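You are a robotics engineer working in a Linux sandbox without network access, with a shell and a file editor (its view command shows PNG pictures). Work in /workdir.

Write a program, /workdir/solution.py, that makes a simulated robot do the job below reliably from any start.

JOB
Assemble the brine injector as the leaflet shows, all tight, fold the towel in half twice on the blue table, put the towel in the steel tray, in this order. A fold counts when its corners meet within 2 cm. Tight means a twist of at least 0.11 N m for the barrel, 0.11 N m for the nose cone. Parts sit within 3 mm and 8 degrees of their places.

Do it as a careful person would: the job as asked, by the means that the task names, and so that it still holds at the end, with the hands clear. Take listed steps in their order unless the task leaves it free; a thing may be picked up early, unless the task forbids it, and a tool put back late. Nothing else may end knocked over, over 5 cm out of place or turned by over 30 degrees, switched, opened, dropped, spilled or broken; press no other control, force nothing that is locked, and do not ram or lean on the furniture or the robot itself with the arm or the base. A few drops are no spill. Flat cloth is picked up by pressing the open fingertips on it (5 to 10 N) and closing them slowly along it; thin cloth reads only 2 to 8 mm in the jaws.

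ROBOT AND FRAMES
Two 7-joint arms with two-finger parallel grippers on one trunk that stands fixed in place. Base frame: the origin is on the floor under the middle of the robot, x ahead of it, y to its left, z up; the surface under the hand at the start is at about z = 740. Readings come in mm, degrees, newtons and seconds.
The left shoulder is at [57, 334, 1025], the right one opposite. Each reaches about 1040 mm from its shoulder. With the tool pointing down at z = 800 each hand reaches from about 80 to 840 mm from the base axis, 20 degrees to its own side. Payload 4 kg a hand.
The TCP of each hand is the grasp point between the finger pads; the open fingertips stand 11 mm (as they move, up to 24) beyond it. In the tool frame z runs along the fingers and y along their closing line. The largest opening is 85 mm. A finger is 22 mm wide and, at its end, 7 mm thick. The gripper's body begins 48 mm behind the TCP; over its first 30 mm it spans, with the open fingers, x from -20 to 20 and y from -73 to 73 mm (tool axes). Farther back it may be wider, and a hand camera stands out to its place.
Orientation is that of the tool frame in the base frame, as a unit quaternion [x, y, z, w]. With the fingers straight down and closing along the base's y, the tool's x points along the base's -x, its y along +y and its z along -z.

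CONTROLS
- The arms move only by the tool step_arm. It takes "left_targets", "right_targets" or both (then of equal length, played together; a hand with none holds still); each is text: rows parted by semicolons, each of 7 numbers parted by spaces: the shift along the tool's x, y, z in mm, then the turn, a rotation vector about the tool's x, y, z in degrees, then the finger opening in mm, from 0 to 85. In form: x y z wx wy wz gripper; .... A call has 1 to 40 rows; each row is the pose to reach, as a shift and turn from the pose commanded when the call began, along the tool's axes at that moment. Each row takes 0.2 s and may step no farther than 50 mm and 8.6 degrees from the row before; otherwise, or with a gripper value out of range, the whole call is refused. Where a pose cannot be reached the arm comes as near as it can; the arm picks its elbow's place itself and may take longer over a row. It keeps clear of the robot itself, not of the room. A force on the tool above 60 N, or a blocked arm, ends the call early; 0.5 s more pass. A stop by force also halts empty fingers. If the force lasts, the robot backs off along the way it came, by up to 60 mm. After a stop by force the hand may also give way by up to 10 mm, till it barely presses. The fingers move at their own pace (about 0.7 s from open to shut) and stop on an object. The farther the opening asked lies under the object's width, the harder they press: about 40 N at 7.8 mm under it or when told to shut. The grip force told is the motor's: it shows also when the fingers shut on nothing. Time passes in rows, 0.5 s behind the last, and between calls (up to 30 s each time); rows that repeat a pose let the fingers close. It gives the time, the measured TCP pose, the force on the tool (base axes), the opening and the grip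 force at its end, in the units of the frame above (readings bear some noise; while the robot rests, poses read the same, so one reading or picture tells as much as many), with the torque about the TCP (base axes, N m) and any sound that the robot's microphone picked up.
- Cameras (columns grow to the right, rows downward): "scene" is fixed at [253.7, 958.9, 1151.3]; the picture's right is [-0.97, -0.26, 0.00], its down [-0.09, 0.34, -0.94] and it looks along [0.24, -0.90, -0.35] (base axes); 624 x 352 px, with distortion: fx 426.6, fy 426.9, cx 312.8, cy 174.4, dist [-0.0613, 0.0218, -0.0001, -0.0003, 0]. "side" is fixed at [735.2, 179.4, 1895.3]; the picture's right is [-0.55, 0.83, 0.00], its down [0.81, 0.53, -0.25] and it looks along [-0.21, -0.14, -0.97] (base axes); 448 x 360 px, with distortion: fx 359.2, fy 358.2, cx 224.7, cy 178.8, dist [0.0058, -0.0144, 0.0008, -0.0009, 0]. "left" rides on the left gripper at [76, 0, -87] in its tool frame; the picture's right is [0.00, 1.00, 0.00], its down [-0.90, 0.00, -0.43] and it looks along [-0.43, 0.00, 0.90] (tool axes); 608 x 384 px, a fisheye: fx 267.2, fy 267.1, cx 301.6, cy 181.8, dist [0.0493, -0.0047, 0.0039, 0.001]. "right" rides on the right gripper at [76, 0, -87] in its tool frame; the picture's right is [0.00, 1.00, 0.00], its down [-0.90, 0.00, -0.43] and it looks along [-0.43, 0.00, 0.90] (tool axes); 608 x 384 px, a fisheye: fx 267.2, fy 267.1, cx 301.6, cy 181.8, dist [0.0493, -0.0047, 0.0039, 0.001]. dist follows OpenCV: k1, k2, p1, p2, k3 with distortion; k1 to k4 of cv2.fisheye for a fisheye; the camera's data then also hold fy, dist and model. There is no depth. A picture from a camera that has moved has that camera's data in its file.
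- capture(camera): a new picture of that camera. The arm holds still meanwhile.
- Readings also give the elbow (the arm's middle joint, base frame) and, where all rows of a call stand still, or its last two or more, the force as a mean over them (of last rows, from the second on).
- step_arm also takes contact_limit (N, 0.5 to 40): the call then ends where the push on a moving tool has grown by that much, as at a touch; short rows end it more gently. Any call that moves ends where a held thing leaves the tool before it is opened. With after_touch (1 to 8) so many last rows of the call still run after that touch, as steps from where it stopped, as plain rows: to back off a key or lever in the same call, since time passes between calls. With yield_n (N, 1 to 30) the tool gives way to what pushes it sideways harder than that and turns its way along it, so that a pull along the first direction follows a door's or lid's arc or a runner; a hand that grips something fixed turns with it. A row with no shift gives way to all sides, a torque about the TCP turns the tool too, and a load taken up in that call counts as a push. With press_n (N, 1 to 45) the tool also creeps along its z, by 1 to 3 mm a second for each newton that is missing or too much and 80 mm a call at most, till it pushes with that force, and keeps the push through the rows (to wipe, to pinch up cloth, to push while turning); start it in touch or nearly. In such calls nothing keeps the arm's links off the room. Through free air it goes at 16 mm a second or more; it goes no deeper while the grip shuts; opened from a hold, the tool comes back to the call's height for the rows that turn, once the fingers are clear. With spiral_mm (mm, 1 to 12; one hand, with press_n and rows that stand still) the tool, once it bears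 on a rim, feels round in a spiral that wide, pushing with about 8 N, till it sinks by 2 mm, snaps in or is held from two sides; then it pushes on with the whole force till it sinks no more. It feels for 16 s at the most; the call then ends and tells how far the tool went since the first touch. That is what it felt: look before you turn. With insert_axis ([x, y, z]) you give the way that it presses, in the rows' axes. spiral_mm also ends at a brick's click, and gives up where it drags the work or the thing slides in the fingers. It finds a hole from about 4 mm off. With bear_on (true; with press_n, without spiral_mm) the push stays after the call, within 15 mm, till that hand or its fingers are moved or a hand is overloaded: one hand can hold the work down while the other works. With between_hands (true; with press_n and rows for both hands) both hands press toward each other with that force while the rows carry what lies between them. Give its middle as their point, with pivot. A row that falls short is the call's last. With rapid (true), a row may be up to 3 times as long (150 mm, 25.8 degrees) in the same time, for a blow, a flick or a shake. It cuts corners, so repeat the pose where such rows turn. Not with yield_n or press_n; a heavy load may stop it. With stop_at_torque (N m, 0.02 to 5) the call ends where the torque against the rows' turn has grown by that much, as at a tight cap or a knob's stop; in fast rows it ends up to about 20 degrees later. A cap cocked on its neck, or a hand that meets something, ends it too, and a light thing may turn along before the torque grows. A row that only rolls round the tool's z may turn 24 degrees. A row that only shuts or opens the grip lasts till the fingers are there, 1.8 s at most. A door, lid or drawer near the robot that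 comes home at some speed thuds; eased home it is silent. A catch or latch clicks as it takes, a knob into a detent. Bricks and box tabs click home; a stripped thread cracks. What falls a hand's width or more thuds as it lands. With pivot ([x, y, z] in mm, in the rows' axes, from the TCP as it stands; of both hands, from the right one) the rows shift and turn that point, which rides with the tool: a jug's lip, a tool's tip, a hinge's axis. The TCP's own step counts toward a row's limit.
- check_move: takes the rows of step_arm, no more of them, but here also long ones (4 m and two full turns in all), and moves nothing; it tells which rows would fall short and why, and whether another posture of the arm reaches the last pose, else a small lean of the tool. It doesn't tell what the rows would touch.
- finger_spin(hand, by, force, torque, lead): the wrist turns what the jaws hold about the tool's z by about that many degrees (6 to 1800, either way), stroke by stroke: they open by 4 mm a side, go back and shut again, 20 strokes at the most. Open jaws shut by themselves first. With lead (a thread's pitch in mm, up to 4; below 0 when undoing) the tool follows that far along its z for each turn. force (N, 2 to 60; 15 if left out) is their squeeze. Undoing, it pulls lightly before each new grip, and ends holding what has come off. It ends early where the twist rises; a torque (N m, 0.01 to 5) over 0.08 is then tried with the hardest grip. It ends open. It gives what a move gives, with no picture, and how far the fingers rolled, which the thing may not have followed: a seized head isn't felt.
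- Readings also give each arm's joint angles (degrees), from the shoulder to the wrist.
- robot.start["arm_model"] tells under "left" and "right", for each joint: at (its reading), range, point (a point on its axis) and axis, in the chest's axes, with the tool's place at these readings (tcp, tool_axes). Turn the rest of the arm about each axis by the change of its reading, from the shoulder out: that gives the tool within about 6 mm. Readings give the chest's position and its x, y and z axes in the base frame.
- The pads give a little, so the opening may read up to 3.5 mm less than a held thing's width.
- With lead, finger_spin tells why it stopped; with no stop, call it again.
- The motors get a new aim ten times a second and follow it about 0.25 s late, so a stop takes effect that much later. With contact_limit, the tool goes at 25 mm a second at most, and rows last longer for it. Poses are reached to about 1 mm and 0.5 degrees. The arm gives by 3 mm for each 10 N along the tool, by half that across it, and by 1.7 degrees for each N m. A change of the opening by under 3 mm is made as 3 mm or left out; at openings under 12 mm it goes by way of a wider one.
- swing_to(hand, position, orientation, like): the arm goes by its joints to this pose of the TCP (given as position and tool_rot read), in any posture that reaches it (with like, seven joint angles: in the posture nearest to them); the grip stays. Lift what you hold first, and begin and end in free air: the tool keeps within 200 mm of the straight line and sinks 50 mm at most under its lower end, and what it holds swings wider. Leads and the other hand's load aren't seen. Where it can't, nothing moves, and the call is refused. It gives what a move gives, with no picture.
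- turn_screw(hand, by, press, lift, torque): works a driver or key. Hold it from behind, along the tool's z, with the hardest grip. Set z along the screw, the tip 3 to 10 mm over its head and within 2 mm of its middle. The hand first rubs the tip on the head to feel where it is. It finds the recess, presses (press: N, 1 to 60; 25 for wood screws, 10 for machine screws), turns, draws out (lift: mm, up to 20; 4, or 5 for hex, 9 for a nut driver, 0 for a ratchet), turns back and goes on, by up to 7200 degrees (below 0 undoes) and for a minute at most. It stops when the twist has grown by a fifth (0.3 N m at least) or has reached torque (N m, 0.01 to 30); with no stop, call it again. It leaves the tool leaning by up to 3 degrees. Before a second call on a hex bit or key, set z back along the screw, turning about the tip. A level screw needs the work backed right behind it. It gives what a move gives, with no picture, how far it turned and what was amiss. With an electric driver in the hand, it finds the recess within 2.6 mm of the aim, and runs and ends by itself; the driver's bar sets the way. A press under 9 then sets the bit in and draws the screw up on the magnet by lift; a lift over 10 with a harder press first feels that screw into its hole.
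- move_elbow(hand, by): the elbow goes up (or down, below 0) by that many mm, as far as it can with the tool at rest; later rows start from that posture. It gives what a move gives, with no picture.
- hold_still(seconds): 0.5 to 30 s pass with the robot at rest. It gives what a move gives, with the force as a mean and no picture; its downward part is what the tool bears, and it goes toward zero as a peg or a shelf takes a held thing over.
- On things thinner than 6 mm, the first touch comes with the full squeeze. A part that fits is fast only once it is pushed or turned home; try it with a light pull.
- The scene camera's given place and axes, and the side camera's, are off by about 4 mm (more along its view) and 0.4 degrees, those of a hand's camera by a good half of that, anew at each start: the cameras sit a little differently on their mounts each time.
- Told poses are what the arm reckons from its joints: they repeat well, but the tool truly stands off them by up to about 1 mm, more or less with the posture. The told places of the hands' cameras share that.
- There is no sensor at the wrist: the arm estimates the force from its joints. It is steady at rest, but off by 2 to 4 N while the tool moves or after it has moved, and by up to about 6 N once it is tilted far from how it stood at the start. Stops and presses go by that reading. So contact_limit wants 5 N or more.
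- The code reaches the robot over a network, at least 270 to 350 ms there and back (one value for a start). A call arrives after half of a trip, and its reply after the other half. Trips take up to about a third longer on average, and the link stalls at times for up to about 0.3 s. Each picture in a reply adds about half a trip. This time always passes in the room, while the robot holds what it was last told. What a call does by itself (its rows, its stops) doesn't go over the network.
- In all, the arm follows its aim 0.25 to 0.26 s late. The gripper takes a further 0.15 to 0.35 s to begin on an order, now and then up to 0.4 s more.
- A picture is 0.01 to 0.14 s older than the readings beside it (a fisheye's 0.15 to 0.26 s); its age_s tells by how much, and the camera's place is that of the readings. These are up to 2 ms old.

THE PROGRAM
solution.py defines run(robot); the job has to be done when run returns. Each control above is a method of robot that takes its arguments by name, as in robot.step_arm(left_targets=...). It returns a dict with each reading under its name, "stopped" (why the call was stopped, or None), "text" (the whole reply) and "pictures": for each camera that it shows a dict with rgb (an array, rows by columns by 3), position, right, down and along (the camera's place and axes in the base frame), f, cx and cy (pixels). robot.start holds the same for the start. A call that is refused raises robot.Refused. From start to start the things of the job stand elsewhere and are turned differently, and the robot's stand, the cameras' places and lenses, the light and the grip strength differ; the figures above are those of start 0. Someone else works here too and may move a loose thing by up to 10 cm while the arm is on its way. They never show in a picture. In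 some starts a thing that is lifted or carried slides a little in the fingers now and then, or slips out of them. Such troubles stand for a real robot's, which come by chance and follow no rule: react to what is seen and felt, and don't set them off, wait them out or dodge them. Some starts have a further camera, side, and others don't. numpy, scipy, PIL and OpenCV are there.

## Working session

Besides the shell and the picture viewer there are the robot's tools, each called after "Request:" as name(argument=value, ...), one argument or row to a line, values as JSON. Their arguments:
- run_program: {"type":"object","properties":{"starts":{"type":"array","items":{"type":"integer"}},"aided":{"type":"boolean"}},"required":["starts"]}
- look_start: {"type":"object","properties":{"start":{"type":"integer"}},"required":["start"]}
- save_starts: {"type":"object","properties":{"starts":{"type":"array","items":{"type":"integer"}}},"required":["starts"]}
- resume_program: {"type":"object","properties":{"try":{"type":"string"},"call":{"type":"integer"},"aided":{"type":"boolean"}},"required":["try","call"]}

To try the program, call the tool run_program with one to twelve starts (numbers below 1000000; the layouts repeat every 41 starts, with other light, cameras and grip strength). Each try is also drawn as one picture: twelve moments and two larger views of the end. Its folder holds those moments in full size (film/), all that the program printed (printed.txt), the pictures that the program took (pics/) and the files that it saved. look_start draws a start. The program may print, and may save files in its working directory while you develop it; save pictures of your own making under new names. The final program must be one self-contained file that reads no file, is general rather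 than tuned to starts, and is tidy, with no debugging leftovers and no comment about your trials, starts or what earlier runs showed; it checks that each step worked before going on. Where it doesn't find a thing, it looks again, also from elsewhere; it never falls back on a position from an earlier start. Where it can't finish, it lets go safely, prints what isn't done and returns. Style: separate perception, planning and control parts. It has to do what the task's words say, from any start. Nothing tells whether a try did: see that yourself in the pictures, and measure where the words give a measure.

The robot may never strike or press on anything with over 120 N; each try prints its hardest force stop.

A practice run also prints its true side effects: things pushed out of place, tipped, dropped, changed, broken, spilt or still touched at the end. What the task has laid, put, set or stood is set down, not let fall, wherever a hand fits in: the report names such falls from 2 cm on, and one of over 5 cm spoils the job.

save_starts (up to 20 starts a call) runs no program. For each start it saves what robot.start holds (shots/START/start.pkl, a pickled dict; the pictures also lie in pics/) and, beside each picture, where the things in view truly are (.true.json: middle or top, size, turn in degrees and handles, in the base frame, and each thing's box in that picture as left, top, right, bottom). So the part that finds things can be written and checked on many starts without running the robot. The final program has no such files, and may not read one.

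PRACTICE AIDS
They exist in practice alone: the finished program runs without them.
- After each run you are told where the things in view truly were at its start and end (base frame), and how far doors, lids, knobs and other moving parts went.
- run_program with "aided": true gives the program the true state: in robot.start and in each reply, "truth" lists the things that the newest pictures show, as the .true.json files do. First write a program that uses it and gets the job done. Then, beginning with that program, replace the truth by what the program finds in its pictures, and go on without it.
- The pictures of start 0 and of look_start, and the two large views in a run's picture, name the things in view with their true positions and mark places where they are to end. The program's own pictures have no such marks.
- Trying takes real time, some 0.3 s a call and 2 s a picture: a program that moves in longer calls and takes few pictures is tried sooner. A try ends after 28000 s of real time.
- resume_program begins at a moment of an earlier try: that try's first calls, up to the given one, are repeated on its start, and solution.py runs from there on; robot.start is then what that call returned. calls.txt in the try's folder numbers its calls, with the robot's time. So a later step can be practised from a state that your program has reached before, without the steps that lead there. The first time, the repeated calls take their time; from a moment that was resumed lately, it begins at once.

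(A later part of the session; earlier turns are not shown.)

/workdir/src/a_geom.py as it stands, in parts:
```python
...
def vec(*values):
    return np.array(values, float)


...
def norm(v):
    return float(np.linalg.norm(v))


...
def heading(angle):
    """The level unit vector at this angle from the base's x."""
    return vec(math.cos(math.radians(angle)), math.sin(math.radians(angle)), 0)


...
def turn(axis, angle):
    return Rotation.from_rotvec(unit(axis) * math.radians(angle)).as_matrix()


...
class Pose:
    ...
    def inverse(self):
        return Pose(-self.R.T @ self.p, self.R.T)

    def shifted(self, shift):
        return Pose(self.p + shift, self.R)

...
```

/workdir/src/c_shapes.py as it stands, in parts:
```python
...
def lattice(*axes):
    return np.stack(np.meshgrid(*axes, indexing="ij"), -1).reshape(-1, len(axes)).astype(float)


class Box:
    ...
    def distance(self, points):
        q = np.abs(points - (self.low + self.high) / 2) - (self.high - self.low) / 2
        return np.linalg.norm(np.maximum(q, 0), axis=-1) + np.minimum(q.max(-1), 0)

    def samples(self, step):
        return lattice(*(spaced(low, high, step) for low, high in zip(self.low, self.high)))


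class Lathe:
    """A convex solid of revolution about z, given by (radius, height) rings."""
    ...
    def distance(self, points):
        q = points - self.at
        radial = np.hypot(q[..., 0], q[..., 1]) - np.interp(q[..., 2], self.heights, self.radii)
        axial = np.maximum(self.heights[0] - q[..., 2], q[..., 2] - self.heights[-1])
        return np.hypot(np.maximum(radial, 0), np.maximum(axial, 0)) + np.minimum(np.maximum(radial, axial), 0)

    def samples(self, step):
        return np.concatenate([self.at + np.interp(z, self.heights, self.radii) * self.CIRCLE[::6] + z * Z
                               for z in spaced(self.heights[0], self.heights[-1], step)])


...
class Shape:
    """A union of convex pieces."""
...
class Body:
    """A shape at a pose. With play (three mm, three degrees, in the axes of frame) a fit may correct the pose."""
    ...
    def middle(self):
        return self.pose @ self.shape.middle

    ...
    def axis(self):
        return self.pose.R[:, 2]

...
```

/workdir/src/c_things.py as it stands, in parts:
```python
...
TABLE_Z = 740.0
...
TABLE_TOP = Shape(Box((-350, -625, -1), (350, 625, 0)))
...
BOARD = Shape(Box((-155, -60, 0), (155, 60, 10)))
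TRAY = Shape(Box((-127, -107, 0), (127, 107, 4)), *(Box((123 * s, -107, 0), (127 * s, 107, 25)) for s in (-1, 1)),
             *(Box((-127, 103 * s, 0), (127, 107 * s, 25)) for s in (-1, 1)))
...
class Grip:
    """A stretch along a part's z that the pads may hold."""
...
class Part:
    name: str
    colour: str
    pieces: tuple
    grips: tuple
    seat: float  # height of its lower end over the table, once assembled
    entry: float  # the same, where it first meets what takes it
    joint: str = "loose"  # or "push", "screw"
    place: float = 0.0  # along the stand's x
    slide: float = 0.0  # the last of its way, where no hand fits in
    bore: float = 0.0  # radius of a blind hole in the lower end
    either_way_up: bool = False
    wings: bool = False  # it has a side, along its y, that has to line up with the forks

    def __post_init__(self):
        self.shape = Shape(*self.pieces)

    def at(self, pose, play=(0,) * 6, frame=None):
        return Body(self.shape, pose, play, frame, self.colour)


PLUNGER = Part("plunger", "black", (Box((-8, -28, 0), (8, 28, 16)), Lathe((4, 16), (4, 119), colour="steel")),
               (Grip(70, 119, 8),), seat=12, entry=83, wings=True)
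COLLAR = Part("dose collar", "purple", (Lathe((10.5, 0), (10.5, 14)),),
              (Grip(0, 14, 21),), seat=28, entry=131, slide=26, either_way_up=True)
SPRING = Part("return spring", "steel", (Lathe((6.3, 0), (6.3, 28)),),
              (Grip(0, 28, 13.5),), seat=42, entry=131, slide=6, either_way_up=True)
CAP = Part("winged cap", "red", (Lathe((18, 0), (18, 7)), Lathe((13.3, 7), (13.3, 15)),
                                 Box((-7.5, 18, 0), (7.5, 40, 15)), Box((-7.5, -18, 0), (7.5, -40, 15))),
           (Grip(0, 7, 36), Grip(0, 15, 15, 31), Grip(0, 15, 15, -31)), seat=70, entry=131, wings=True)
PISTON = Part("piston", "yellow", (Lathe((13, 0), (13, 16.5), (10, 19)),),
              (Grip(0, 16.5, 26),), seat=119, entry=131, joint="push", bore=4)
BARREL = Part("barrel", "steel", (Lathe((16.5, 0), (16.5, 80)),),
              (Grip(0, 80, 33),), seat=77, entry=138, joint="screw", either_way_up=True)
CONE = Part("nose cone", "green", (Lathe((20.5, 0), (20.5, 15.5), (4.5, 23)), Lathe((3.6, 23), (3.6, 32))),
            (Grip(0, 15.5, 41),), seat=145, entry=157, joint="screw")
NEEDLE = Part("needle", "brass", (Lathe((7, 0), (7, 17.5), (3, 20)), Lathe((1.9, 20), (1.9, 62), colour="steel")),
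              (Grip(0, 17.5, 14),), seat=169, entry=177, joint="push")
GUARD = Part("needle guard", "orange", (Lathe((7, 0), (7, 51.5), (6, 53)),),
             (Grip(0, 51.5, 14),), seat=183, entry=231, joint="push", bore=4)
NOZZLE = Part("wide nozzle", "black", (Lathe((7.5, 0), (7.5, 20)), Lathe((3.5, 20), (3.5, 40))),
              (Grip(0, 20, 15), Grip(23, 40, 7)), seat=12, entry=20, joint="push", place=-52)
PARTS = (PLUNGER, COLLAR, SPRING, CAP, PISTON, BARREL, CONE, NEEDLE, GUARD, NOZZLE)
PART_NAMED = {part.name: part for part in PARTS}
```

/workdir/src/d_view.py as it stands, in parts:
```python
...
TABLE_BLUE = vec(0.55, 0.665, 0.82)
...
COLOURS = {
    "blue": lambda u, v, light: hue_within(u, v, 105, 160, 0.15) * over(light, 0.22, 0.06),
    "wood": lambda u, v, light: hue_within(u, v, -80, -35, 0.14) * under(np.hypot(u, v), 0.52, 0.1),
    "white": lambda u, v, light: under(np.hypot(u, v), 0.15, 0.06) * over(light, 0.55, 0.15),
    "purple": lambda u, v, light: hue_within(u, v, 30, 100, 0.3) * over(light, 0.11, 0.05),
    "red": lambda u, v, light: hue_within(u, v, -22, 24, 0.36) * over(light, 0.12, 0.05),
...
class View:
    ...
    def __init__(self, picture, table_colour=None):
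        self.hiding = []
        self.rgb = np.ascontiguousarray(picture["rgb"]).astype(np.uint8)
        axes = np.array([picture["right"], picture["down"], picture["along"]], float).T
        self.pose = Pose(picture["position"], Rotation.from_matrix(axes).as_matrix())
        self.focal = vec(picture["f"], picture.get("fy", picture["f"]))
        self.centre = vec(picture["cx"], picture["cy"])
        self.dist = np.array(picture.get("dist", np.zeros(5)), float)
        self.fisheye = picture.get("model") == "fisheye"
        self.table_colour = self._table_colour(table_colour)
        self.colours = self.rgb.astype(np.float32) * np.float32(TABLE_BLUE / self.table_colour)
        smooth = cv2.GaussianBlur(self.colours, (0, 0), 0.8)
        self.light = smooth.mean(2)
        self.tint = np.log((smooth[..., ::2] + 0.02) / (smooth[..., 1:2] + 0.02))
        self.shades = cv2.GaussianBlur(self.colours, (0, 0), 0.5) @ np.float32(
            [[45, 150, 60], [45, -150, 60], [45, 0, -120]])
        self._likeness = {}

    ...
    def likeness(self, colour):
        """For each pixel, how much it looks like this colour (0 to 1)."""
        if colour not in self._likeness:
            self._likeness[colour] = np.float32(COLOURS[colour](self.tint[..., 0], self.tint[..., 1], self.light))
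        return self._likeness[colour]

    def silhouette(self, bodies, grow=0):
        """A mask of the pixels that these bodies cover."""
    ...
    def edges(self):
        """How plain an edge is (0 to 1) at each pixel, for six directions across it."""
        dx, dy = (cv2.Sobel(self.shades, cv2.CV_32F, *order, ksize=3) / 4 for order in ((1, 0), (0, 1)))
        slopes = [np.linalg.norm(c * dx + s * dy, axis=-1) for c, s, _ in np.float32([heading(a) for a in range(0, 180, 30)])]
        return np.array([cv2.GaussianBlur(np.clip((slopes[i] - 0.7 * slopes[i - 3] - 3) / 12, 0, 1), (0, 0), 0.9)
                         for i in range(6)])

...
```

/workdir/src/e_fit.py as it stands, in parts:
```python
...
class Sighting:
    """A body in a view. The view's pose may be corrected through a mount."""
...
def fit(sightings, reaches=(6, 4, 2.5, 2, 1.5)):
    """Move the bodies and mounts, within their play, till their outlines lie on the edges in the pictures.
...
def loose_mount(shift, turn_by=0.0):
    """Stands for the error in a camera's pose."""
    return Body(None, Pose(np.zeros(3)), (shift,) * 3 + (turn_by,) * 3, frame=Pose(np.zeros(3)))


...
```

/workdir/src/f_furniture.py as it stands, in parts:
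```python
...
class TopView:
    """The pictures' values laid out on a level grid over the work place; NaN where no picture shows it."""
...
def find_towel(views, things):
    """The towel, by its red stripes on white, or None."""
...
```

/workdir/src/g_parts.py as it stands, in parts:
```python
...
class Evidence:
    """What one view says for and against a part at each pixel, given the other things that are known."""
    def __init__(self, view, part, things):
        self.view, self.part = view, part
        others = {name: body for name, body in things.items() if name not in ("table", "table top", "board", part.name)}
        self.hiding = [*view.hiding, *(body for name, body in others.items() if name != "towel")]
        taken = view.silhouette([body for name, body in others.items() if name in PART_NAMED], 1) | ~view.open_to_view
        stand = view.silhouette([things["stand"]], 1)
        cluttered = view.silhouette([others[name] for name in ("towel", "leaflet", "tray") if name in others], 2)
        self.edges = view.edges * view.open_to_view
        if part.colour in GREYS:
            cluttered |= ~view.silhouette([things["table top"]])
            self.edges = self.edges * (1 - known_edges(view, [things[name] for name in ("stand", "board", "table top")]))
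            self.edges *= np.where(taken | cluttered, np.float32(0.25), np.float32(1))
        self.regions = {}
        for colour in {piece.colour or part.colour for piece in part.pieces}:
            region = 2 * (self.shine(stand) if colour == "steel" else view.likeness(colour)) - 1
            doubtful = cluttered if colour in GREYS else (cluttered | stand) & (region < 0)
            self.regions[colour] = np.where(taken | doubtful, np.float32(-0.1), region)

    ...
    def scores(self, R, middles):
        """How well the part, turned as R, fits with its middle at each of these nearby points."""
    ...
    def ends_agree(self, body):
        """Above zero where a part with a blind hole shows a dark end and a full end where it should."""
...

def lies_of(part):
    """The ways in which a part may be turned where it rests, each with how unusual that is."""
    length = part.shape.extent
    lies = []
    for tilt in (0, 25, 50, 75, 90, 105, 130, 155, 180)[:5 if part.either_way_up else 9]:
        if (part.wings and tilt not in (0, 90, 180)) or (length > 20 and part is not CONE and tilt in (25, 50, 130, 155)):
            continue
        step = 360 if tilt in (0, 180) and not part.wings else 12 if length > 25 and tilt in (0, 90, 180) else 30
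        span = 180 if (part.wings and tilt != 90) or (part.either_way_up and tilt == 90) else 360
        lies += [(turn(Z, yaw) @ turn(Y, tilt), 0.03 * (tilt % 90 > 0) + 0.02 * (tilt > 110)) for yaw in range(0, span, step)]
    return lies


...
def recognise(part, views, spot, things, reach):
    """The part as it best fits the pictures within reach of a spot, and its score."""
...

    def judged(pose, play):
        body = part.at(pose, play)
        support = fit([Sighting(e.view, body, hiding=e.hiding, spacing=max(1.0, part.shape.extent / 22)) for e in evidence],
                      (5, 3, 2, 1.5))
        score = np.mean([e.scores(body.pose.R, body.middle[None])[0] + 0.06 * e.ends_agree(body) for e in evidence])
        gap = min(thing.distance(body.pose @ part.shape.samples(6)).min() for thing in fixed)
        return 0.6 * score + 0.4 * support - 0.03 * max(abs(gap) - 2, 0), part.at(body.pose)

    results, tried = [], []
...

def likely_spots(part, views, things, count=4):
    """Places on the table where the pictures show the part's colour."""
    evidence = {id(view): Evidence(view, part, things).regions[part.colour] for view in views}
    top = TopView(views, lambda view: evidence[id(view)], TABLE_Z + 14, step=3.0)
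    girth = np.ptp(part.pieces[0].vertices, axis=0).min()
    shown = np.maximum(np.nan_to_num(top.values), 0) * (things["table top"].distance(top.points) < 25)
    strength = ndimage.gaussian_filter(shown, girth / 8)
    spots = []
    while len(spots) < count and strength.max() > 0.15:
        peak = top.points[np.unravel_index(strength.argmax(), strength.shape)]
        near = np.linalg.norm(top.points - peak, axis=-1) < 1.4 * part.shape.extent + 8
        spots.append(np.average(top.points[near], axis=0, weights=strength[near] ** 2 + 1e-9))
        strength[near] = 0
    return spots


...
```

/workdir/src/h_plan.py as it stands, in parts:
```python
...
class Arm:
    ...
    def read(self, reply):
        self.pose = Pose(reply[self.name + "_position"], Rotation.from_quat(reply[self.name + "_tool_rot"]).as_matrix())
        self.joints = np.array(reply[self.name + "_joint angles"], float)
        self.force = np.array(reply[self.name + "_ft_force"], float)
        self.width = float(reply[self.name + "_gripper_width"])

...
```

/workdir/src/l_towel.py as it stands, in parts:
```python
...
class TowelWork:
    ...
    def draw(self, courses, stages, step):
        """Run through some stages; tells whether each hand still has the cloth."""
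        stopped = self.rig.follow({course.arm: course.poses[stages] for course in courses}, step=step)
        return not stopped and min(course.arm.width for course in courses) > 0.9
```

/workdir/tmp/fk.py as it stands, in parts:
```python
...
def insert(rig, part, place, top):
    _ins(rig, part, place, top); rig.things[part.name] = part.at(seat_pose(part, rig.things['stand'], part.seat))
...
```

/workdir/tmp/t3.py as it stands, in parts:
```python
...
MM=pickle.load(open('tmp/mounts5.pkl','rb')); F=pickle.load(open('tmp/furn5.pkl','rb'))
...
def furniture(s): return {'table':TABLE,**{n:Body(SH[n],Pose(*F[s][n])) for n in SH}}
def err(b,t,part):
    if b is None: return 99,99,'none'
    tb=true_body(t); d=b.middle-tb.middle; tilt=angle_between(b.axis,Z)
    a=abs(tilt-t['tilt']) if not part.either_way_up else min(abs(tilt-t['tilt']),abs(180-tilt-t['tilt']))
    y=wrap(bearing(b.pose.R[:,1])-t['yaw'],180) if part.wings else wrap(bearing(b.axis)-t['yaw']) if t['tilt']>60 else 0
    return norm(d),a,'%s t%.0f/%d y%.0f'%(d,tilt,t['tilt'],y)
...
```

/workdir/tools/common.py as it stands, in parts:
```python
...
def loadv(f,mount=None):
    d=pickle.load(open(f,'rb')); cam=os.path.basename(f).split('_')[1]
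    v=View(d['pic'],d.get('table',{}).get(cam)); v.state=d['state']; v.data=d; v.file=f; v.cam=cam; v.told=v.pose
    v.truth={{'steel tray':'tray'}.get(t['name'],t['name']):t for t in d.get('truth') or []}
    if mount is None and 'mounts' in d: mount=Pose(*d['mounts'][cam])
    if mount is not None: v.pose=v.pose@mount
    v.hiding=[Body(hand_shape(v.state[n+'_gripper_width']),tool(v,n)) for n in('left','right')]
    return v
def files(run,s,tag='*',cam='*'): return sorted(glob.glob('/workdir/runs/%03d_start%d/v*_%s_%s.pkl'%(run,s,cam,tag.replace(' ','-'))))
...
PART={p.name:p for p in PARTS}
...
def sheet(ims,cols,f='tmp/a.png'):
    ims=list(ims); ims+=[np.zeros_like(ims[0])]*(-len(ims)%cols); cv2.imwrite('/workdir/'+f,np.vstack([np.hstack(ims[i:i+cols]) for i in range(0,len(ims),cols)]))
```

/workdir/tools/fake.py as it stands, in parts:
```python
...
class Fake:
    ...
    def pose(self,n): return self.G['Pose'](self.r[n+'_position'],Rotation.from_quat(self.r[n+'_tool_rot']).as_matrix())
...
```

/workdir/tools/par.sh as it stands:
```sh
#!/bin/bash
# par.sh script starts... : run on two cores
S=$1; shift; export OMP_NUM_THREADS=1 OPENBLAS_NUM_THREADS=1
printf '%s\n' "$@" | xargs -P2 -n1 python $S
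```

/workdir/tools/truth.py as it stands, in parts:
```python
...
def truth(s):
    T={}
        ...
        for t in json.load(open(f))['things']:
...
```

```bash
cd /workdir; grep -h -E "^(align|=====|DONE|   bottom|SPIN|plan)" runs/006_start1/log.txt | cut -c1-200 | sed 's/truth.*//' ; grep -h "finger_spin" runs/006_start1/log.txt | cut -c1-420; grep -h -i -E "click|sound|thud" runs/00[67]_*/log.txt | cut -c1-300 | head
```

```text
===== plunger
plan plunger (0, 0) cost 0.0 hold [  0.    0.  113.4] open 21.0 21.0 place z [ 0.  0. -1.] y [-0. -1. -0.]
align held [580.6 169.3 886.4] [0. 0. 1.] change [ 0.3 -1.2  2.7] [-0.4  0.2  1.5] top [579.7 169.7 822.4] [-0. -0.  1.] off [-0.7  0.6  1.5] sup [[0.5, 0.88, 0.89], [0.82, 0.75, 0.75]] 
align held [578.8 169.6 888.7] [ 0. -0.  1.] change [-0.5  0.6  0. ] [0.4 0.1 0.1] top [579.7 169.7 822.4] [-0. -0.  1.] off [ 1.2 -0.1 -0.8] sup [[0.5, 0.88, 0.88], [0.77, 0.71, 0.71]] 
align held [580.5 168.8 887.9] [-0.  0.  1.] change [ 0.5 -0.4  0.5] [-0.3 -0.  -0.2] top [579.7 169.7 822.4] [-0. -0.  1.] off [-1.2  1.  -0. ] sup [[0.5, 0.91, 0.92], [0.82, 0.75, 0.75]] 
   bottom at 77.5
   bottom at 20.4
   bottom at 8.8
DONE plunger [580.0, 170.0, 811.0] t0 y-91 z[752.0, 871.0]
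===== dose collar
plan dose collar (0, 12) cost 2.5 hold [-4.3  0.  31. ] open 34.0 34.0 place z [ 0.   0.2 -1. ] y [-1.  0. -0.]
align held [578.6 168.7 886.3] [0.  0.1 1. ] change [ 1.3 -0.2  0.1] [ 0.1 -3.4 -0.1] top [580.  169.8 869.7] [-0.  0.  1.] off [ 1.4  1.5 -3.6] sup [[0.96, 0.52, 0.7], [0.83, 0.66, 0.61]] 
align held [580.5 170.2 882.1] [-0. -0.  1.] change [-1.  -0.2  0.3] [-0.1  1.8  0.1] top [580.  169.8 868.8] [0. 0. 1.] off [-0.6 -0.7 -0.3] sup [[0.98, 0.51, 0.7], [0.73, 0.68, 0.6]] 
align held [579.5 169.9 882.6] [-0.   0.1  1. ] change [ 0.6  0.2 -0.2] [ 0.4 -3.4 -0.2] top [579.9 169.5 870. ] [-0.  0.  1.] off [ 0.3 -0.   0.4] sup [[0.95, 0.5, 0.71], [0.85, 0.65, 0.61]] 
   bottom at 125.2
   bottom at 61.9
   bottom at 54.4
DONE dose collar [580.0, 169.0, 775.0] t0 y42 z[768.0, 782.0]
===== return spring
plan return spring (0, 0) cost 2.5 hold [ 0.   0.  42.1] open 26.5 26.5 place z [ 0.  0. -1.] y [-1.  0. -0.]
align held [579.2 166.7 893.1] [0.  0.1 1. ] change [ 4.1  0.3 -0.3] [ 0.2 -4.8 -0.1] top [579.4 169.9 870.8] [-0.  0.  1.] off [ 0.2  4.3 -2.3] sup [[0.27, 0.47, 0.8], [0.63, 0.65, 0.59]] 
align held [579.5 172.5 889.1] [-0.  -0.1  1. ] change [-3.6 -0.1  2.3] [-0.1  5.8  0. ] top [580.1 170.  870. ] [-0.  0.  1.] off [ 0.5 -4.   0.8] sup [[0.41, 0.34, 0.84], [0.6, 0.64, 0.56]] 
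align held [580.3 169.3 889.6] [0. 0. 1.] change [1.3 0.1 0.1] [ 0.2 -1.2  0. ] top [579.9 170.2 869.8] [-0.  0.  1.] off [-0.3  1.2  0.2] sup [[0.44, 0.44, 0.93], [0.57, 0.65, 0.58]] 
   bottom at 125.4
   bottom at 56.5
   bottom at 39.7
DONE return spring [580.0, 170.0, 796.0] t0 y87 z[782.0, 810.0]
===== winged cap
plan winged cap (90, 0) cost 3.2 hold [ 0.   0.  25.2] open 49.0 49.0 place z [ 0.  0. -1.] y [-1.  0. -0.]
align held [579.3 170.9 886.3] [0. 0. 1.] change [ 0.5 -0.4  0.2] [2.4 0.2 0.3] top [580.1 169.6 870.3] [-0. -0.  1.] off [ 0.8 -0.9 -2.5] sup [[0.84, 0.88, 0.88], [0.66, 0.68, 0.62]] 
align held [580.5 169.8 884.6] [-0. -0.  1.] change [ 0.  -0.3  0. ] [-0.5  0.3  0.1] top [579.9 169.6 870.2] [-0. -0.  1.] off [-0.7 -0.2 -0.9] sup [[0.81, 0.74, 0.79], [0.71, 0.68, 0.61]] 
align held [580.  169.2 883.2] [0. 0. 1.] change [-0.1  0.4 -0.3] [ 0.7 -0.6  0.2] top [579.7 169.7 870.4] [-0. -0.  1.] off [-0.1  0.6  0.7] sup [[0.83, 0.83, 0.79], [0.67, 0.67, 0.62]] 
   bottom at 124.9
   bottom at 78.0
   bottom at 70.1
DONE winged cap [580.0, 170.0, 817.0] t0 y-90 z[810.0, 825.0]
===== piston
plan piston (0, 12) cost 1.1 hold [-4.6  0.  29.9] open 39.0 39.0 place z [ 0.2  0.  -1. ] y [-0.2  1.  -0. ]
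align held [579.  169.7 888.2] [-0. -0.  1.] change [ 0.2 -0.2  0.2] [ 0.   1.6 -0.1] top [579.9 169.6 871.4] [-0.  0.  1.] off [ 0.7 -0.1 -1.3] sup [[0.89, 0.68, 0.88], [0.8, 0.74, 0.62]] 
align held [579.4 169.8 886.7] [-0.  0.  1.] change [ 0.1  0.3 -0.3] [ 0.4  0.9 -0.2] top [579.6 169.7 869.8] [-0.  0.  1.] off [ 0.  -0.1 -1.5] sup [[0.9, 0.68, 0.9], [0.86, 0.76, 0.64]] 
align held [579.7 169.4 884.9] [-0. -0.  1.] change [-0.1 -0.2  0.2] [ 0.   0.3 -0.1] top [579.7 169.5 870.2] [-0.  0.  1.] off [-0.   0.   0.8] sup [[0.91, 0.67, 0.91], [0.77, 0.78, 0.63]] 
   bottom at 125.8
   bottom at 121.0
   bottom at 120.4
   bottom at 120.4
   bottom at 120.6
DONE piston [581.0, 169.0, 870.0] t0 y147 z[860.0, 879.0]
===== barrel
plan barrel (0, -45) cost 2.9 hold [13.1  0.  83.2] open 46.0 46.0 place z [ 0.3 -0.6 -0.7] y [-0.9 -0.5 -0. ]
align held [579.8 169.  927.4] [-0. -0.  1.] change [ 0.1 -0.4 -1. ] [ 0.2 -0.1  0.4] top [580.6 170.  879.6] [0. 0. 1.] off [ 0.7  1.  -1.7] sup [[0.77, 0.0, 0.73], [0.76, 0.95, 0.66]] 
align held [580.4 169.5 926.2] [-0. -0.  1.] change [ 0.1  0.1 -0.3] [0.1 0.1 0.2] top [580.5 170.  879.7] [0. 0. 1.] off [-0.   0.4 -0.5] sup [[0.76, 0.0, 0.75], [0.74, 0.93, 0.67]] 
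   bottom at 133.0
   bottom at 85.4
   bottom at 78.8
DONE barrel [580.0, 169.0, 859.0] t0 y118 z[819.0, 899.0]
SPIN he twist at the wrist rose to the torque asked for [ -0.3  43.6 -33.1  76.6  24.4  67.2  83.9]
SPIN he twist at the wrist rose to the torque asked for [ -1.1  43.9 -34.9  76.8  26.   67.4  91.3]
===== nose cone
plan nose cone (0, -12) cost 6.4 hold [ 4.3  0.  27.9] open 54.0 54.0 place z [-0.1  0.2 -1. ] y [0.9 0.5 0. ]
align held [580.  169.9 920.9] [ 0. -0.  1.] change [-0.4  0.2 -0.5] [-0.1 -0.6 -0. ] top [580.1 168.8 896. ] [-0.  0.  1.] off [ 0.1 -1.3 -2.9] sup [[0.85, 0.72, 0.99], [0.77, 0.81, 0.58]] 
align held [579.7 168.3 917.6] [-0. -0.  1.] change [ 0.  -0.2 -0.1] [-0.4 -0.   0.1] top [580.1 169.  896. ] [-0.  0.  1.] off [0.3 0.6 0.4] sup [[0.84, 0.6, 0.99], [0.79, 0.85, 0.58]] 
align held [580.7 168.8 918.7] [ 0. -0.  1.] change [0.3 0.1 0. ] [-0.  -1.3  0. ] top [580.1 168.8 895.9] [-0.  0.  1.] off [-0.5 -0.4 -0.9] sup [[0.84, 0.69, 0.99], [0.79, 0.84, 0.57]] 
   bottom at 151.7
   bottom at 147.1
DONE nose cone [580.0, 169.0, 903.0] t0 y73 z[887.0, 919.0]
SPIN he twist at the wrist rose to the torque asked for [  8.9  40.3 -14.7  76.2  10.5  65.6  34.8]
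SPIN he twist at the wrist rose to the torque asked for [  8.   40.5 -16.7  76.3  12.2  65.6  42. ]
===== needle
plan needle (0, 0) cost 1.7 hold [ 0.   0.  30.1] open 27.0 27.0 place z [ 0.  0. -1.] y [-1.   0.3 -0. ]
align held [578.7 167.1 955.4] [-0.  -0.1  1. ] change [ 0.7  0.1 -0.3] [ 0.2  5.3 -0.1] top [580.  170.8 915.4] [ 0. -0.  1.] off [ 0.2  1.  -3.1] sup [[0.75, 0.9, 0.96], [0.63, 0.83, 0.63]] 
align held [580.2 168.9 953.8] [-0. -0.  1.] change [ 0.2  0.  -0.9] [0.3 1.8 0.1] top [580.  170.8 915.6] [ 0. -0.  1.] off [-0.4  1.  -1.2] sup [[0.66, 0.78, 0.98], [0.54, 0.83, 0.63]] 
align held [579.8 171.1 952.5] [ 0. -0.  1.] change [-0.1 -0.2  0. ] [-0.1  0.4  0.1] top [580.2 170.8 915.7] [ 0. -0.  1.] off [ 0.4 -0.6  0.2] sup [[0.7, 0.74, 0.98], [0.51, 0.83, 0.63]] 
   bottom at 172.3
   bottom at 169.6
   bottom at 169.4
   bottom at 169.3
   bottom at 169.4
DONE needle [580.0, 170.0, 939.0] t0 y-153 z[908.0, 970.0]
===== needle guard
plan needle guard (0, -90) cost 3.1 hold [22.6  0.  25.8] open 27.0 27.0 place z [-0. -1. -0.] y [-1.  0. -0.]
plan needle guard (0, -90) cost 3.1 hold [22.6  0.  32.8] open 27.0 27.0 place z [-0. -1. -0.] y [-1.  0. -0.]
align held [ 579.7  168.9 1004.3] [-0.  0.  1.] change [1.1 0.1 0.2] [ 0.3 -0.4  0.1] top [579.6 171.2 968.5] [-0.  0.  1.] off [-0.1  2.5 -3.3] sup [[0.91, 0.88, 0.0], [0.88, 0.72, 0.82]] 
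align held [ 579.6  170.4 1000.7] [-0. -0.  1.] change [0.3 0.3 0.8] [ 0.   0.9 -0.2] top [579.8 170.1 969.2] [-0. -0.  1.] off [ 0.1 -0.8  0.9] sup [[0.94, 0.78, 0.0], [0.9, 0.72, 0.83]] 
align held [ 579.8  171.2 1001.8] [0. 0. 1.] change [-0.6 -0.  -0.7] [-0.  -0.5  0. ] top [579.9 170.3 968.8] [-0. -0.  1.] off [ 0.1 -0.6 -0.6] sup [[0.9, 0.79, 0.0], [0.93, 0.72, 0.79]] 
   bottom at 225.4
   bottom at 190.3
   bottom at 185.4
   bottom at 185.3
   bottom at 183.0
   bottom at 183.1
DONE needle guard [580.0, 169.0, 952.0] t0 y112 z[925.0, 978.0]
===== wide nozzle
plan wide nozzle (0, 35) cost 6.1 hold [-17.8   0.   33.3] open 28.0 28.0 place z [ 0.5  0.3 -0.8] y [-0.5  0.9 -0. ]
  #233 finger_spin t=548.0 l [580.4 168.9 901.1] F[-0.1  0.1  1. ] w50.0 {'by': 720, 'force': 15, 'torque': 0.16, 'lead': 2} fingers rolled: 683.0 strokes: 6 stopped: the twist at the wrist rose to the torque asked for 
  #235 finger_spin t=561.6 l [580.4 169.  901.2] F[ 0.1 -0.2  1.5] w49.2 {'by': 720, 'force': 15, 'torque': 0.16, 'lead': 2} fingers rolled: 2.0 strokes: 2 stopped: the twist at the wrist rose to the torque asked for 
  #277 finger_spin t=719.1 l [580.5 169.6 904.2] F[ 1.8 -0.1  0.9] w60.8 {'by': 720, 'force': 15, 'torque': 0.16, 'lead': 2} fingers rolled: 693.0 strokes: 7 stopped: the twist at the wrist rose to the torque asked for 
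  #279 finger_spin t=732.7 l [580.8 169.7 904.5] F[ 0.3 -0.4  0.1] w60.8 {'by': 720, 'force': 15, 'torque': 0.16, 'lead': 2} fingers rolled: 2.0 strokes: 2 stopped: the twist at the wrist rose to the torque asked for 
  #116 step_arm t=250.8 l [681.7 267.8 912.7] F[-1.9  0.1 -0.3] w26.8  left joints allow a turn about the tool's z of: [120.0, -270.0] heard: thud 
```

```bash
cd /workdir; python - <<'E'
f='src/d_view.py'; s=open(f).read()
s=s.replace("""        self.colours = self.rgb.astype(np.float32) * np.float32(TABLE_BLUE / self.table_colour)
        smooth = cv2.GaussianBlur(self.colours, (0, 0), 0.8)
""","""        colours = self.rgb.astype(np.float32) * np.float32(TABLE_BLUE / self.table_colour)
        smooth = cv2.GaussianBlur(colours, (0, 0), 0.8)
""")
s=s.replace("""        self.shades = cv2.GaussianBlur(self.colours, (0, 0), 0.5) @ np.float32(
            [[45, 150, 60], [45, -150, 60], [45, 0, -120]])
""","""        self.shades = cv2.GaussianBlur(colours, (0, 0), 0.5) @ np.float32([[45, 150, 60], [45, -150, 60], [45, 0, -120]])
""")
s=s.replace("""            self._likeness[colour] = np.float32(COLOURS[colour](self.tint[..., 0], self.tint[..., 1], self.light))
""","""            self._likeness = dict(list(self._likeness.items())[-2:])
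            self._likeness[colour] = np.float32(COLOURS[colour](self.tint[..., 0], self.tint[..., 1], self.light))
""")
s=s.replace("""                         for i in range(6)])""","""                         for i in range(6)], np.float16)""")
open(f,'w').write(s)

f='src/c_things.py'; s=open(f).read()
s=s.replace("""TRAY = Shape(""","""BOARD_PEGS = Shape(*(Lathe((2.8, 10), (2.8, top), at=at) for at, top in (((0, -33), 19), ((0, 33), 31), ((-60, 33), 23))),
                   *(Box((125 + 9 * s, -28, 10), (125 + 14 * s, 28, 18)) for s in (-1, 1)))
TRAY = Shape(""")
s=s.replace("""    joint: str = "loose"  # or "push", "screw"
""","""    bearer: str  # the thing that takes it
    joint: str = "loose"  # or "push", "screw"
""")
s=s.replace("""    wings: bool = False  # it has a side, along its y, that has to line up with the forks
""","""    wings: bool = False  # it has a side, along its y, that has to line up with the forks
    holder: tuple = ()  # where the drying board has a holder for it
""")
i=s.index('PLUNGER = Part(')
s=s[:i]+'''PLUNGER = Part("plunger", "black", (Box((-8, -28, 0), (8, 28, 16)), Lathe((4, 16), (4, 119), colour="steel")),
               (Grip(70, 119, 8),), 12, 83, "stand", wings=True, holder=(125, 0))
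COLLAR = Part("dose collar", "purple", (Lathe((10.5, 0), (10.5, 14)),),
              (Grip(0, 14, 21),), 28, 131, "plunger", slide=26, either_way_up=True)
SPRING = Part("return spring", "steel", (Lathe((6.3, 0), (6.3, 28)),),
              (Grip(0, 28, 13.5),), 42, 131, "plunger", slide=5, either_way_up=True)
CAP = Part("winged cap", "red", (Lathe((18, 0), (18, 7)), Lathe((13.3, 7), (13.3, 15)),
                                 Box((-7.5, 18, 0), (7.5, 40, 15)), Box((-7.5, -18, 0), (7.5, -40, 15))),
           (Grip(0, 7, 36), Grip(0, 15, 15, 31), Grip(0, 15, 15, -31)), 70, 131, "plunger", wings=True)
PISTON = Part("piston", "yellow", (Lathe((13, 0), (13, 16.5), (10, 19)),),
              (Grip(0, 16.5, 26),), 119, 131, "plunger", "push", bore=4)
BARREL = Part("barrel", "steel", (Lathe((16.5, 0), (16.5, 80)),),
              (Grip(0, 80, 33),), 77, 138, "piston", "screw", either_way_up=True)
CONE = Part("nose cone", "green", (Lathe((20.5, 0), (20.5, 15.5), (4.5, 23)), Lathe((3.6, 23), (3.6, 32))),
            (Grip(0, 15.5, 41),), 145, 157, "barrel", "screw")
NEEDLE = Part("needle", "brass", (Lathe((7, 0), (7, 17.5), (3, 20)), Lathe((1.9, 20), (1.9, 62), colour="steel")),
              (Grip(0, 17.5, 14),), 168, 177, "nose cone", "push", holder=(60, -33))
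GUARD = Part("needle guard", "orange", (Lathe((7, 0), (7, 51.5), (6, 53)),),
             (Grip(0, 51.5, 14),), 183, 231, "needle", "push", bore=4)
NOZZLE = Part("wide nozzle", "black", (Lathe((7.5, 0), (7.5, 20)), Lathe((3.5, 20), (3.5, 40))),
              (Grip(0, 20, 15), Grip(23, 40, 7)), 12, 20, "stand", "push", place=-52)
PARTS = (PLUNGER, COLLAR, SPRING, CAP, PISTON, BARREL, CONE, NEEDLE, GUARD, NOZZLE)
PART_NAMED = {part.name: part for part in PARTS}
'''
open(f,'w').write(s)

f='src/g_parts.py'; s=open(f).read()
s=s.replace("self.edges = view.edges * view.open_to_view\n","self.edges = view.edges * np.float32(view.open_to_view)\n")
i=s.index('def likely_spots(')
s=s[:i]+'''def likely_spots(part, views, things, count=6):
    """Places on the table where the pictures show a patch of the part's colour."""
    def shown(view):
        return np.maximum(Evidence(view, part, things).regions[part.colour], 0) * ~view.silhouette([things["leaflet"]], 12)

    top = TopView(views, shown, TABLE_Z + 14, step=3.0)
    inside = np.abs(things["table top"].pose.inverse() @ top.points) < TABLE_TOP.vertices.max(0) + (-9, -9, 99)
    patches, girth = np.nan_to_num(top.values) * inside.all(-1), np.ptp(part.pieces[0].vertices, axis=0).min()
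    strength = ndimage.gaussian_filter(patches, girth / 8) - 0.8 * ndimage.gaussian_filter(patches, part.shape.extent / 2)
    spots = []
    while len(spots) < count and strength.max() > 0.07:
        peak = top.points[np.unravel_index(strength.argmax(), strength.shape)]
        near = np.linalg.norm(top.points - peak, axis=-1) < 1.4 * part.shape.extent + 8
        spots.append(np.average(top.points[near], axis=0, weights=np.maximum(strength[near], 1e-4) ** 2))
        strength[near] = 0
    return spots


def search(part, views, things):
    """The best match for the part anywhere on the table, and its score."""
    spots = [things["board"].pose @ vec(*side * vec(*part.holder), 20) for side in (1, -1) if part.holder]
    spots += likely_spots(part, views, things)
    if part.colour == "steel":
        spots += [things["stand"].pose @ vec(x, y, 20) for x in (-45, 5) for y in (-30, 30)]
    best = None, 0.0
    for spot in spots:
        best = max(best, recognise(part, views, spot, things, 14 + 0.4 * part.shape.extent), key=lambda found: found[1])
        if best[1] > 0.62:
            break
    return best


class StandViews:
    """Pictures of the stand from the working hand and the helping hand, their cameras set right by what is known there."""

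    def __init__(self, views, things, bearer, hiding=()):
        stand = things["stand"]
        self.target = stand if bearer == "stand" else things[bearer].at(things[bearer].pose, (1.2, 1.2, 1.2, 0.3, 0.3, 0))
        self.cameras = list(zip(views[::-1], (loose_mount(1.5, 0.2), loose_mount(0.7, 0.1))))
        self.others = [body for name, body in things.items() if name not in ("table", "table top", "board")]
        self.known = [Sighting(view, body, mount, [*view.hiding, *hiding, *(b for b in self.others if b is not own)], spacing, weight)
                      for view, mount in self.cameras
                      for body, own, spacing, weight in ((self.target, things[bearer], 1.0, 1.0), (stand, stand, 3.0, 0.15))]
        fit(self.known, (7, 5, 3, 2))

    def sightings(self, body, steady=False):
        return [Sighting(view, body, Body(None, mount.pose, frame=mount.frame) if steady else mount, [*view.hiding, *self.others], 0.8)
                for view, mount in self.cameras]

    def best_fit(self, guesses, reaches):
        """Of these (body, doubt) the one that fits best, moved on to its outline, and its support less its doubt."""
        return max(((body, fit(self.sightings(body, True), reaches) - doubt) for body, doubt in guesses), key=lambda found: found[1])

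    def held(self, part, pose, tool):
        """A held part near the pose that it should have, and its support. It may have slid or swung between the pads."""
        pads = tool @ Pose(12 * Z)
        body, support = self.best_fit([(part.at(pose, (2, 0.5, 2, 0.3, 0.45, 0.45), pads), 0)], (3.5, 2.5, 2, 1.5))
        if support < 0.62:
            slides = [pads @ Pose(vec(x, 0, z), turn(Y, swing)) @ pads.inverse() for x, z, swing in itertools.chain(
                lattice((-5, 0, 5), (-5, 0, 5, 10), [0]), lattice([0], (0, 6), (-30, -20, -10, 10, 20, 30)))]
            slid = self.best_fit([(part.at(slide @ pose, (3, 0.5, 3, 0.3, 2, 0.6), pads), 0.1) for slide in slides], (6, 4, 2.5, 1.5))
            body, support = max((body, support), slid, key=lambda found: found[1])
        fit(self.known + self.sightings(body), (2, 1.5))
        return body, support

    def seated(self, part, pose):
        """A part on the stand at or above this pose, and its support."""
        guesses = [(part.at(pose.shifted(rise * Z), (0.7, 0.7, 3, 0.2, 0.2, 1)), rise / 150) for rise in (0, 5, 10)]
        return self.best_fit(guesses, (4, 2.5, 2, 1.5))
'''
s=s.replace('''    def judged(pose, play):
        body = part.at(pose, play)
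        support = fit([Sighting(e.view, body, hiding=e.hiding, spacing=max(1.0, part.shape.extent / 22)) for e in evidence],
                      (5, 3, 2, 1.5))
        score = np.mean([e.scores(body.pose.R, body.middle[None])[0] + 0.06 * e.ends_agree(body) for e in evidence])
        gap = min(thing.distance(body.pose @ part.shape.samples(6)).min() for thing in fixed)
        return 0.6 * score + 0.4 * support - 0.03 * max(abs(gap) - 2, 0), part.at(body.pose)
''','''    def judged(pose, play):
        body = part.at(pose, play)
        score = match(evidence, body, (5, 3, 2, 1.5))
        gap = min(thing.distance(body.pose @ part.shape.samples(6)).min() for thing in fixed)
        toppled = part.shape.height < 35 and not part.either_way_up and body.axis[2] < 0.5
        return score - 0.03 * max(abs(gap) - 2, 0) - 0.04 * toppled, part.at(body.pose)
''')
s=s.replace('''def lies_of(part):''','''def match(evidence, body, reaches):
    """Fit a part's body to the views within its play; returns how well they then bear it out."""
    support = fit([Sighting(e.view, body, hiding=e.hiding, spacing=max(1.0, body.shape.extent / 22)) for e in evidence], reaches)
    return 0.4 * support + 0.6 * np.mean([e.scores(body.pose.R, body.middle[None])[0] + 0.06 * e.ends_agree(body) for e in evidence])


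def lies_of(part):''')
open(f,'w').write(s)
E
tools/par.sh tmp/t3.py 0 2 3 4 5 7 9 10 12 14 16 19
```

```text
 2 tw[-7. -6.] cap 0.85 cone 0.90 pist 0.79 [[ 0.7 -0.5  3.2] t149/0 y0] coll 0.91 guar 0.83 need 0.67 plun 0.50 nozz 0.75 barr 0.54 spri 0.69 21s
 0 tw[-10. -20.] cap 0.74 cone 0.92 pist 0.91 coll 0.89 guar 0.91 need 0.61 plun 0.49 nozz 0.88 barr 0.59 spri 0.72 21s
 3 tw[-16.   0.] cap 0.80 cone 0.79 pist 0.90 coll 0.94 guar 0.81 need 0.55 plun 0.51 nozz 0.81 barr 0.51 spri 0.63 [[-2.6 -2.7  4.6] t26/0 y0] 20s
 4 tw[-4. -5.] cap 0.77 cone 0.94 pist 0.91 coll 0.88 guar 0.90 need 0.66 plun 0.51 nozz 0.75 barr 0.43 spri 0.70 19s
 7 tw[-13.  13.] cap 0.79 cone 0.88 pist 0.93 coll 0.95 guar 0.93 need 0.72 plun 0.58 nozz 0.69 barr 0.45 spri 0.62 25s
 5 tw[-11.   1.] cap 0.86 cone 0.87 pist 0.84 coll 0.84 guar 0.83 need 0.46 plun 0.52 nozz 0.68 [[ 1.7 -3.8  4.9] t72/90 y-13] barr 0.46 spri 0.60 [[  87.6 -623.7   -7.7] t90/0 y0 TRUE 0.55] 29s
 9 tw[-8.  3.] cap 0.79 cone 0.76 [[0.2 2.3 3.3] t34/23 y0] pist 0.79 [[ 0.2 -0.6  0. ] t180/0 y0] coll 0.84 guar 0.83 [[0.1 2.1 5.4] t84/89 y-87] need 0.64 plun 0.47 nozz 0.70 barr 0.55 spri 0.70 23s
10 tw[-18.  17.] cap 0.83 cone 0.89 pist 0.74 [[0.1 0.3 3.5] t90/0 y0] coll 0.89 guar 0.66 need 0.60 plun 0.48 nozz 0.77 barr 0.59 spri 0.65 22s
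12 tw[-6. -8.] cap 0.73 cone 0.79 pist 0.93 coll 0.87 [[ 0.2 -0.2  1. ] t18/0 y0] guar 0.73 need 0.61 plun 0.56 nozz 0.85 barr 0.65 spri 0.62 21s
14 tw[-11.   9.] cap 0.84 cone 0.91 pist 0.88 coll 0.75 [[1.3 2.3 2.7] t17/0 y0] guar 0.78 need 0.39 plun 0.45 nozz 0.69 barr 0.37 spri 0.36 [[ 2.2  0.9 12.7] t27/0 y0] 28s
16 tw[-5.  3.] cap 0.72 cone 0.83 pist 0.98 coll 0.89 guar 0.84 need 0.41 plun 0.56 nozz 0.60 barr 0.70 spri 0.54 24s
19 tw[-10.  10.] cap 0.87 cone 0.78 pist 0.84 coll 0.88 [[-1.1  1.7  0.2] t19/0 y0] guar 0.84 need 0.62 plun 0.58 nozz 0.70 barr 0.69 spri 0.63 [[ 2.2  3.1 -2.2] t7/0 y0] 17s
```

```bash
cd /workdir; cat > tmp/t20.py <<'E'
import sys; sys.path.insert(0,'tools'); sys.path.insert(0,'tmp')
from t3 import *
for s in map(int,sys.argv[1:]):
    V=[loadv(f,Pose(MM[s]['left'])) for f in files(5,s,'survey')+files(5,s,'over','left')]
    things=furniture(s); things['towel']=find_towel(V+[loadv(files(5,s,'over','right')[0],Pose(MM[s]['right']))],things)
    S=pickle.load(open('tmp/things5_%d.pkl'%s,'rb'))
    for n in S:
        if n in PART: things[n]=PART[n].at(Pose(*S[n]))
    out='%2d'%s; R={}
    for p in PARTS:
        V=[loadv(f,Pose(MM[s]['left'])) for f in files(5,s,p.name)]
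        if not V: continue
        t=V[-1].truth.get(p.name) or truth(s)[p.name]; c=np.array(t['centre'],float)
        b,sc=recognise(p,V,c+[2,-2,0],things,12); e=err(b,t,p)
        one=match([Evidence(V[-1],p,things)],b,(1.5,))
        PART_NAMED['x']=p; th={**things,'x':b}
        fs=[recognise(p,V[-1:],c+(35+p.shape.extent)*heading(a),th,12)[1] for a in (0,90,180,270)]
        R[p.name]=(sc,one,max(fs),e)
    pickle.dump(R,open('tmp/t20_%d.pkl'%s,'wb'))
E
time tools/par.sh tmp/t20.py 0 2 3 4 5 7 9 10 12 14 16 19
cat > tmp/t20s.py <<'E'
import pickle,glob
R={int(f[8:-4]):pickle.load(open(f,'rb')) for f in glob.glob('tmp/t20_*.pkl')}
for n in R[0]:
    rows=[(s,)+R[s][n] for s in sorted(R) if n in R[s]]
    print(n,'| both',*sorted(int(100*r[1]) for r in rows),'| one',*sorted(int(100*r[2]) for r in rows)[:5],'| false',*sorted(int(100*r[3]) for r in rows)[-5:])
    print('    ',[(r[0],r[4][2]) for r in rows if r[4][0]>2.6 or r[4][1]>6])
E
python tmp/t20s.py
```

```text
plunger | both 41 41 43 46 47 50 50 51 51 51 51 59 | one 36 41 42 43 43 | false 5 5 6 12 18
     []
dose collar | both 70 79 84 84 85 87 89 89 90 90 90 91 | one 75 80 86 88 90 | false 9 14 15 15 19
     [(0, '[ 0.2 -0.6  3. ] t2/0 y0')]
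return spring | both 46 46 48 54 55 56 58 58 60 64 65 65 | one 46 48 57 59 62 | false 18 20 21 29 40
     [(9, '[ 6.3 -0.4 -1.8] t70/0 y0'), (14, '[1.6 1.1 2. ] t2/0 y0'), (16, '[-0.  -2.2  2.6] t91/90 y-89')]
winged cap | both 71 71 73 81 81 82 82 82 82 82 84 85 | one 63 75 77 77 79 | false 0 7 8 21 23
     []
piston | both 72 83 83 85 86 88 88 88 89 90 91 95 | one 77 79 83 86 88 | false -10 -9 -7 4 12
     [(3, '[-1.  -0.4  2.7] t2/0 y0'), (9, '[ 0.4 -0.2  2.6] t0/0 y0')]
barrel | both 27 44 44 44 45 57 58 59 60 62 64 74 | one 21 35 47 48 50 | false 1 5 6 13 16
     [(9, '[ 1.1 -0.3  2.6] t90/90 y90'), (14, '[1.4 0.6 2.1] t84/95 y-122')]
nose cone | both 70 71 72 72 73 76 83 83 84 84 84 85 | one 68 73 75 76 76 | false -5 -3 0 0 4
     [(9, '[ 1.4 -0.2  2.5] t23/23 y0')]
needle | both 51 53 53 54 55 56 56 57 60 61 69 71 | one 49 52 52 53 54 | false 33 37 38 45 51
     []
needle guard | both 71 78 84 84 85 86 88 88 90 91 92 94 | one 82 84 87 88 88 | false 7 11 13 15 18
     [(4, '[ 1.3 -1.2  2. ] t94/90 y0')]
wide nozzle | both 24 37 61 64 64 65 66 69 72 74 78 79 | one 44 44 64 64 65 | false 7 7 8 12 24
     [(4, '[ 4.1 -1.3  0. ] t90/90 y-13'), (14, '[-9.7  8.4 14.4] t7/90 y-110')]
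real	1m31.236s
user	2m57.144s
sys	0m1.491s
```

```bash
cd /workdir; cat > tmp/q5.py <<'E'
import sys; sys.path.insert(0,'tools'); sys.path.insert(0,'tmp')
from t3 import *
ims=[]
for s,p in ((9,SPRING),(14,NOZZLE),(4,NOZZLE),(14,BARREL)):
    V=[loadv(f,Pose(MM[s]['left'])) for f in files(5,s,'survey')+files(5,s,'over','left')]
    things=furniture(s); things['towel']=find_towel(V+[loadv(files(5,s,'over','right')[0],Pose(MM[s]['right']))],things)
    S=pickle.load(open('tmp/things5_%d.pkl'%s,'rb'))
    for n in S:
        if n in PART: things[n]=PART[n].at(Pose(*S[n]))
    V=[loadv(f,Pose(MM[s]['left'])) for f in files(5,s,p.name)]
    t=V[-1].truth.get(p.name) or truth(s)[p.name]; c=np.array(t['centre'],float)
    b,sc=recognise(p,V,c+[2,-2,0],things,12); print(s,t)
    for v in V: ims.append(draw(v,[b],c,30+p.shape.extent,380))
sheet(ims,4)
E
rm -f tmp/a.png; python tmp/q5.py
```

```text
9 {'name': 'return spring', 'centre': [837.0, 386.0, 754.0], 'size': [14.0, 14.0, 28.0], 'yaw': 62.0, 'tilt': 0, 'foot_top_z': [740.0, 768.0]}
14 {'name': 'wide nozzle', 'centre': [571.0, 170.0, 759.0], 'size': [15.0, 15.0, 40.0], 'yaw': -46.0, 'tilt': 90, 'foot_top_z': [752.0, 767.0]}
4 {'name': 'wide nozzle', 'centre': [318.0, 382.0, 747.0], 'size': [15.0, 15.0, 40.0], 'yaw': -105.0, 'tilt': 90, 'foot_top_z': [740.0, 755.0]}
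14 {'name': 'barrel', 'centre': [552.0, 228.0, 768.0], 'size': [33.0, 33.0, 80.0], 'yaw': 0.0, 'tilt': 95, 'foot_top_z': [746.0, 790.0]}
```

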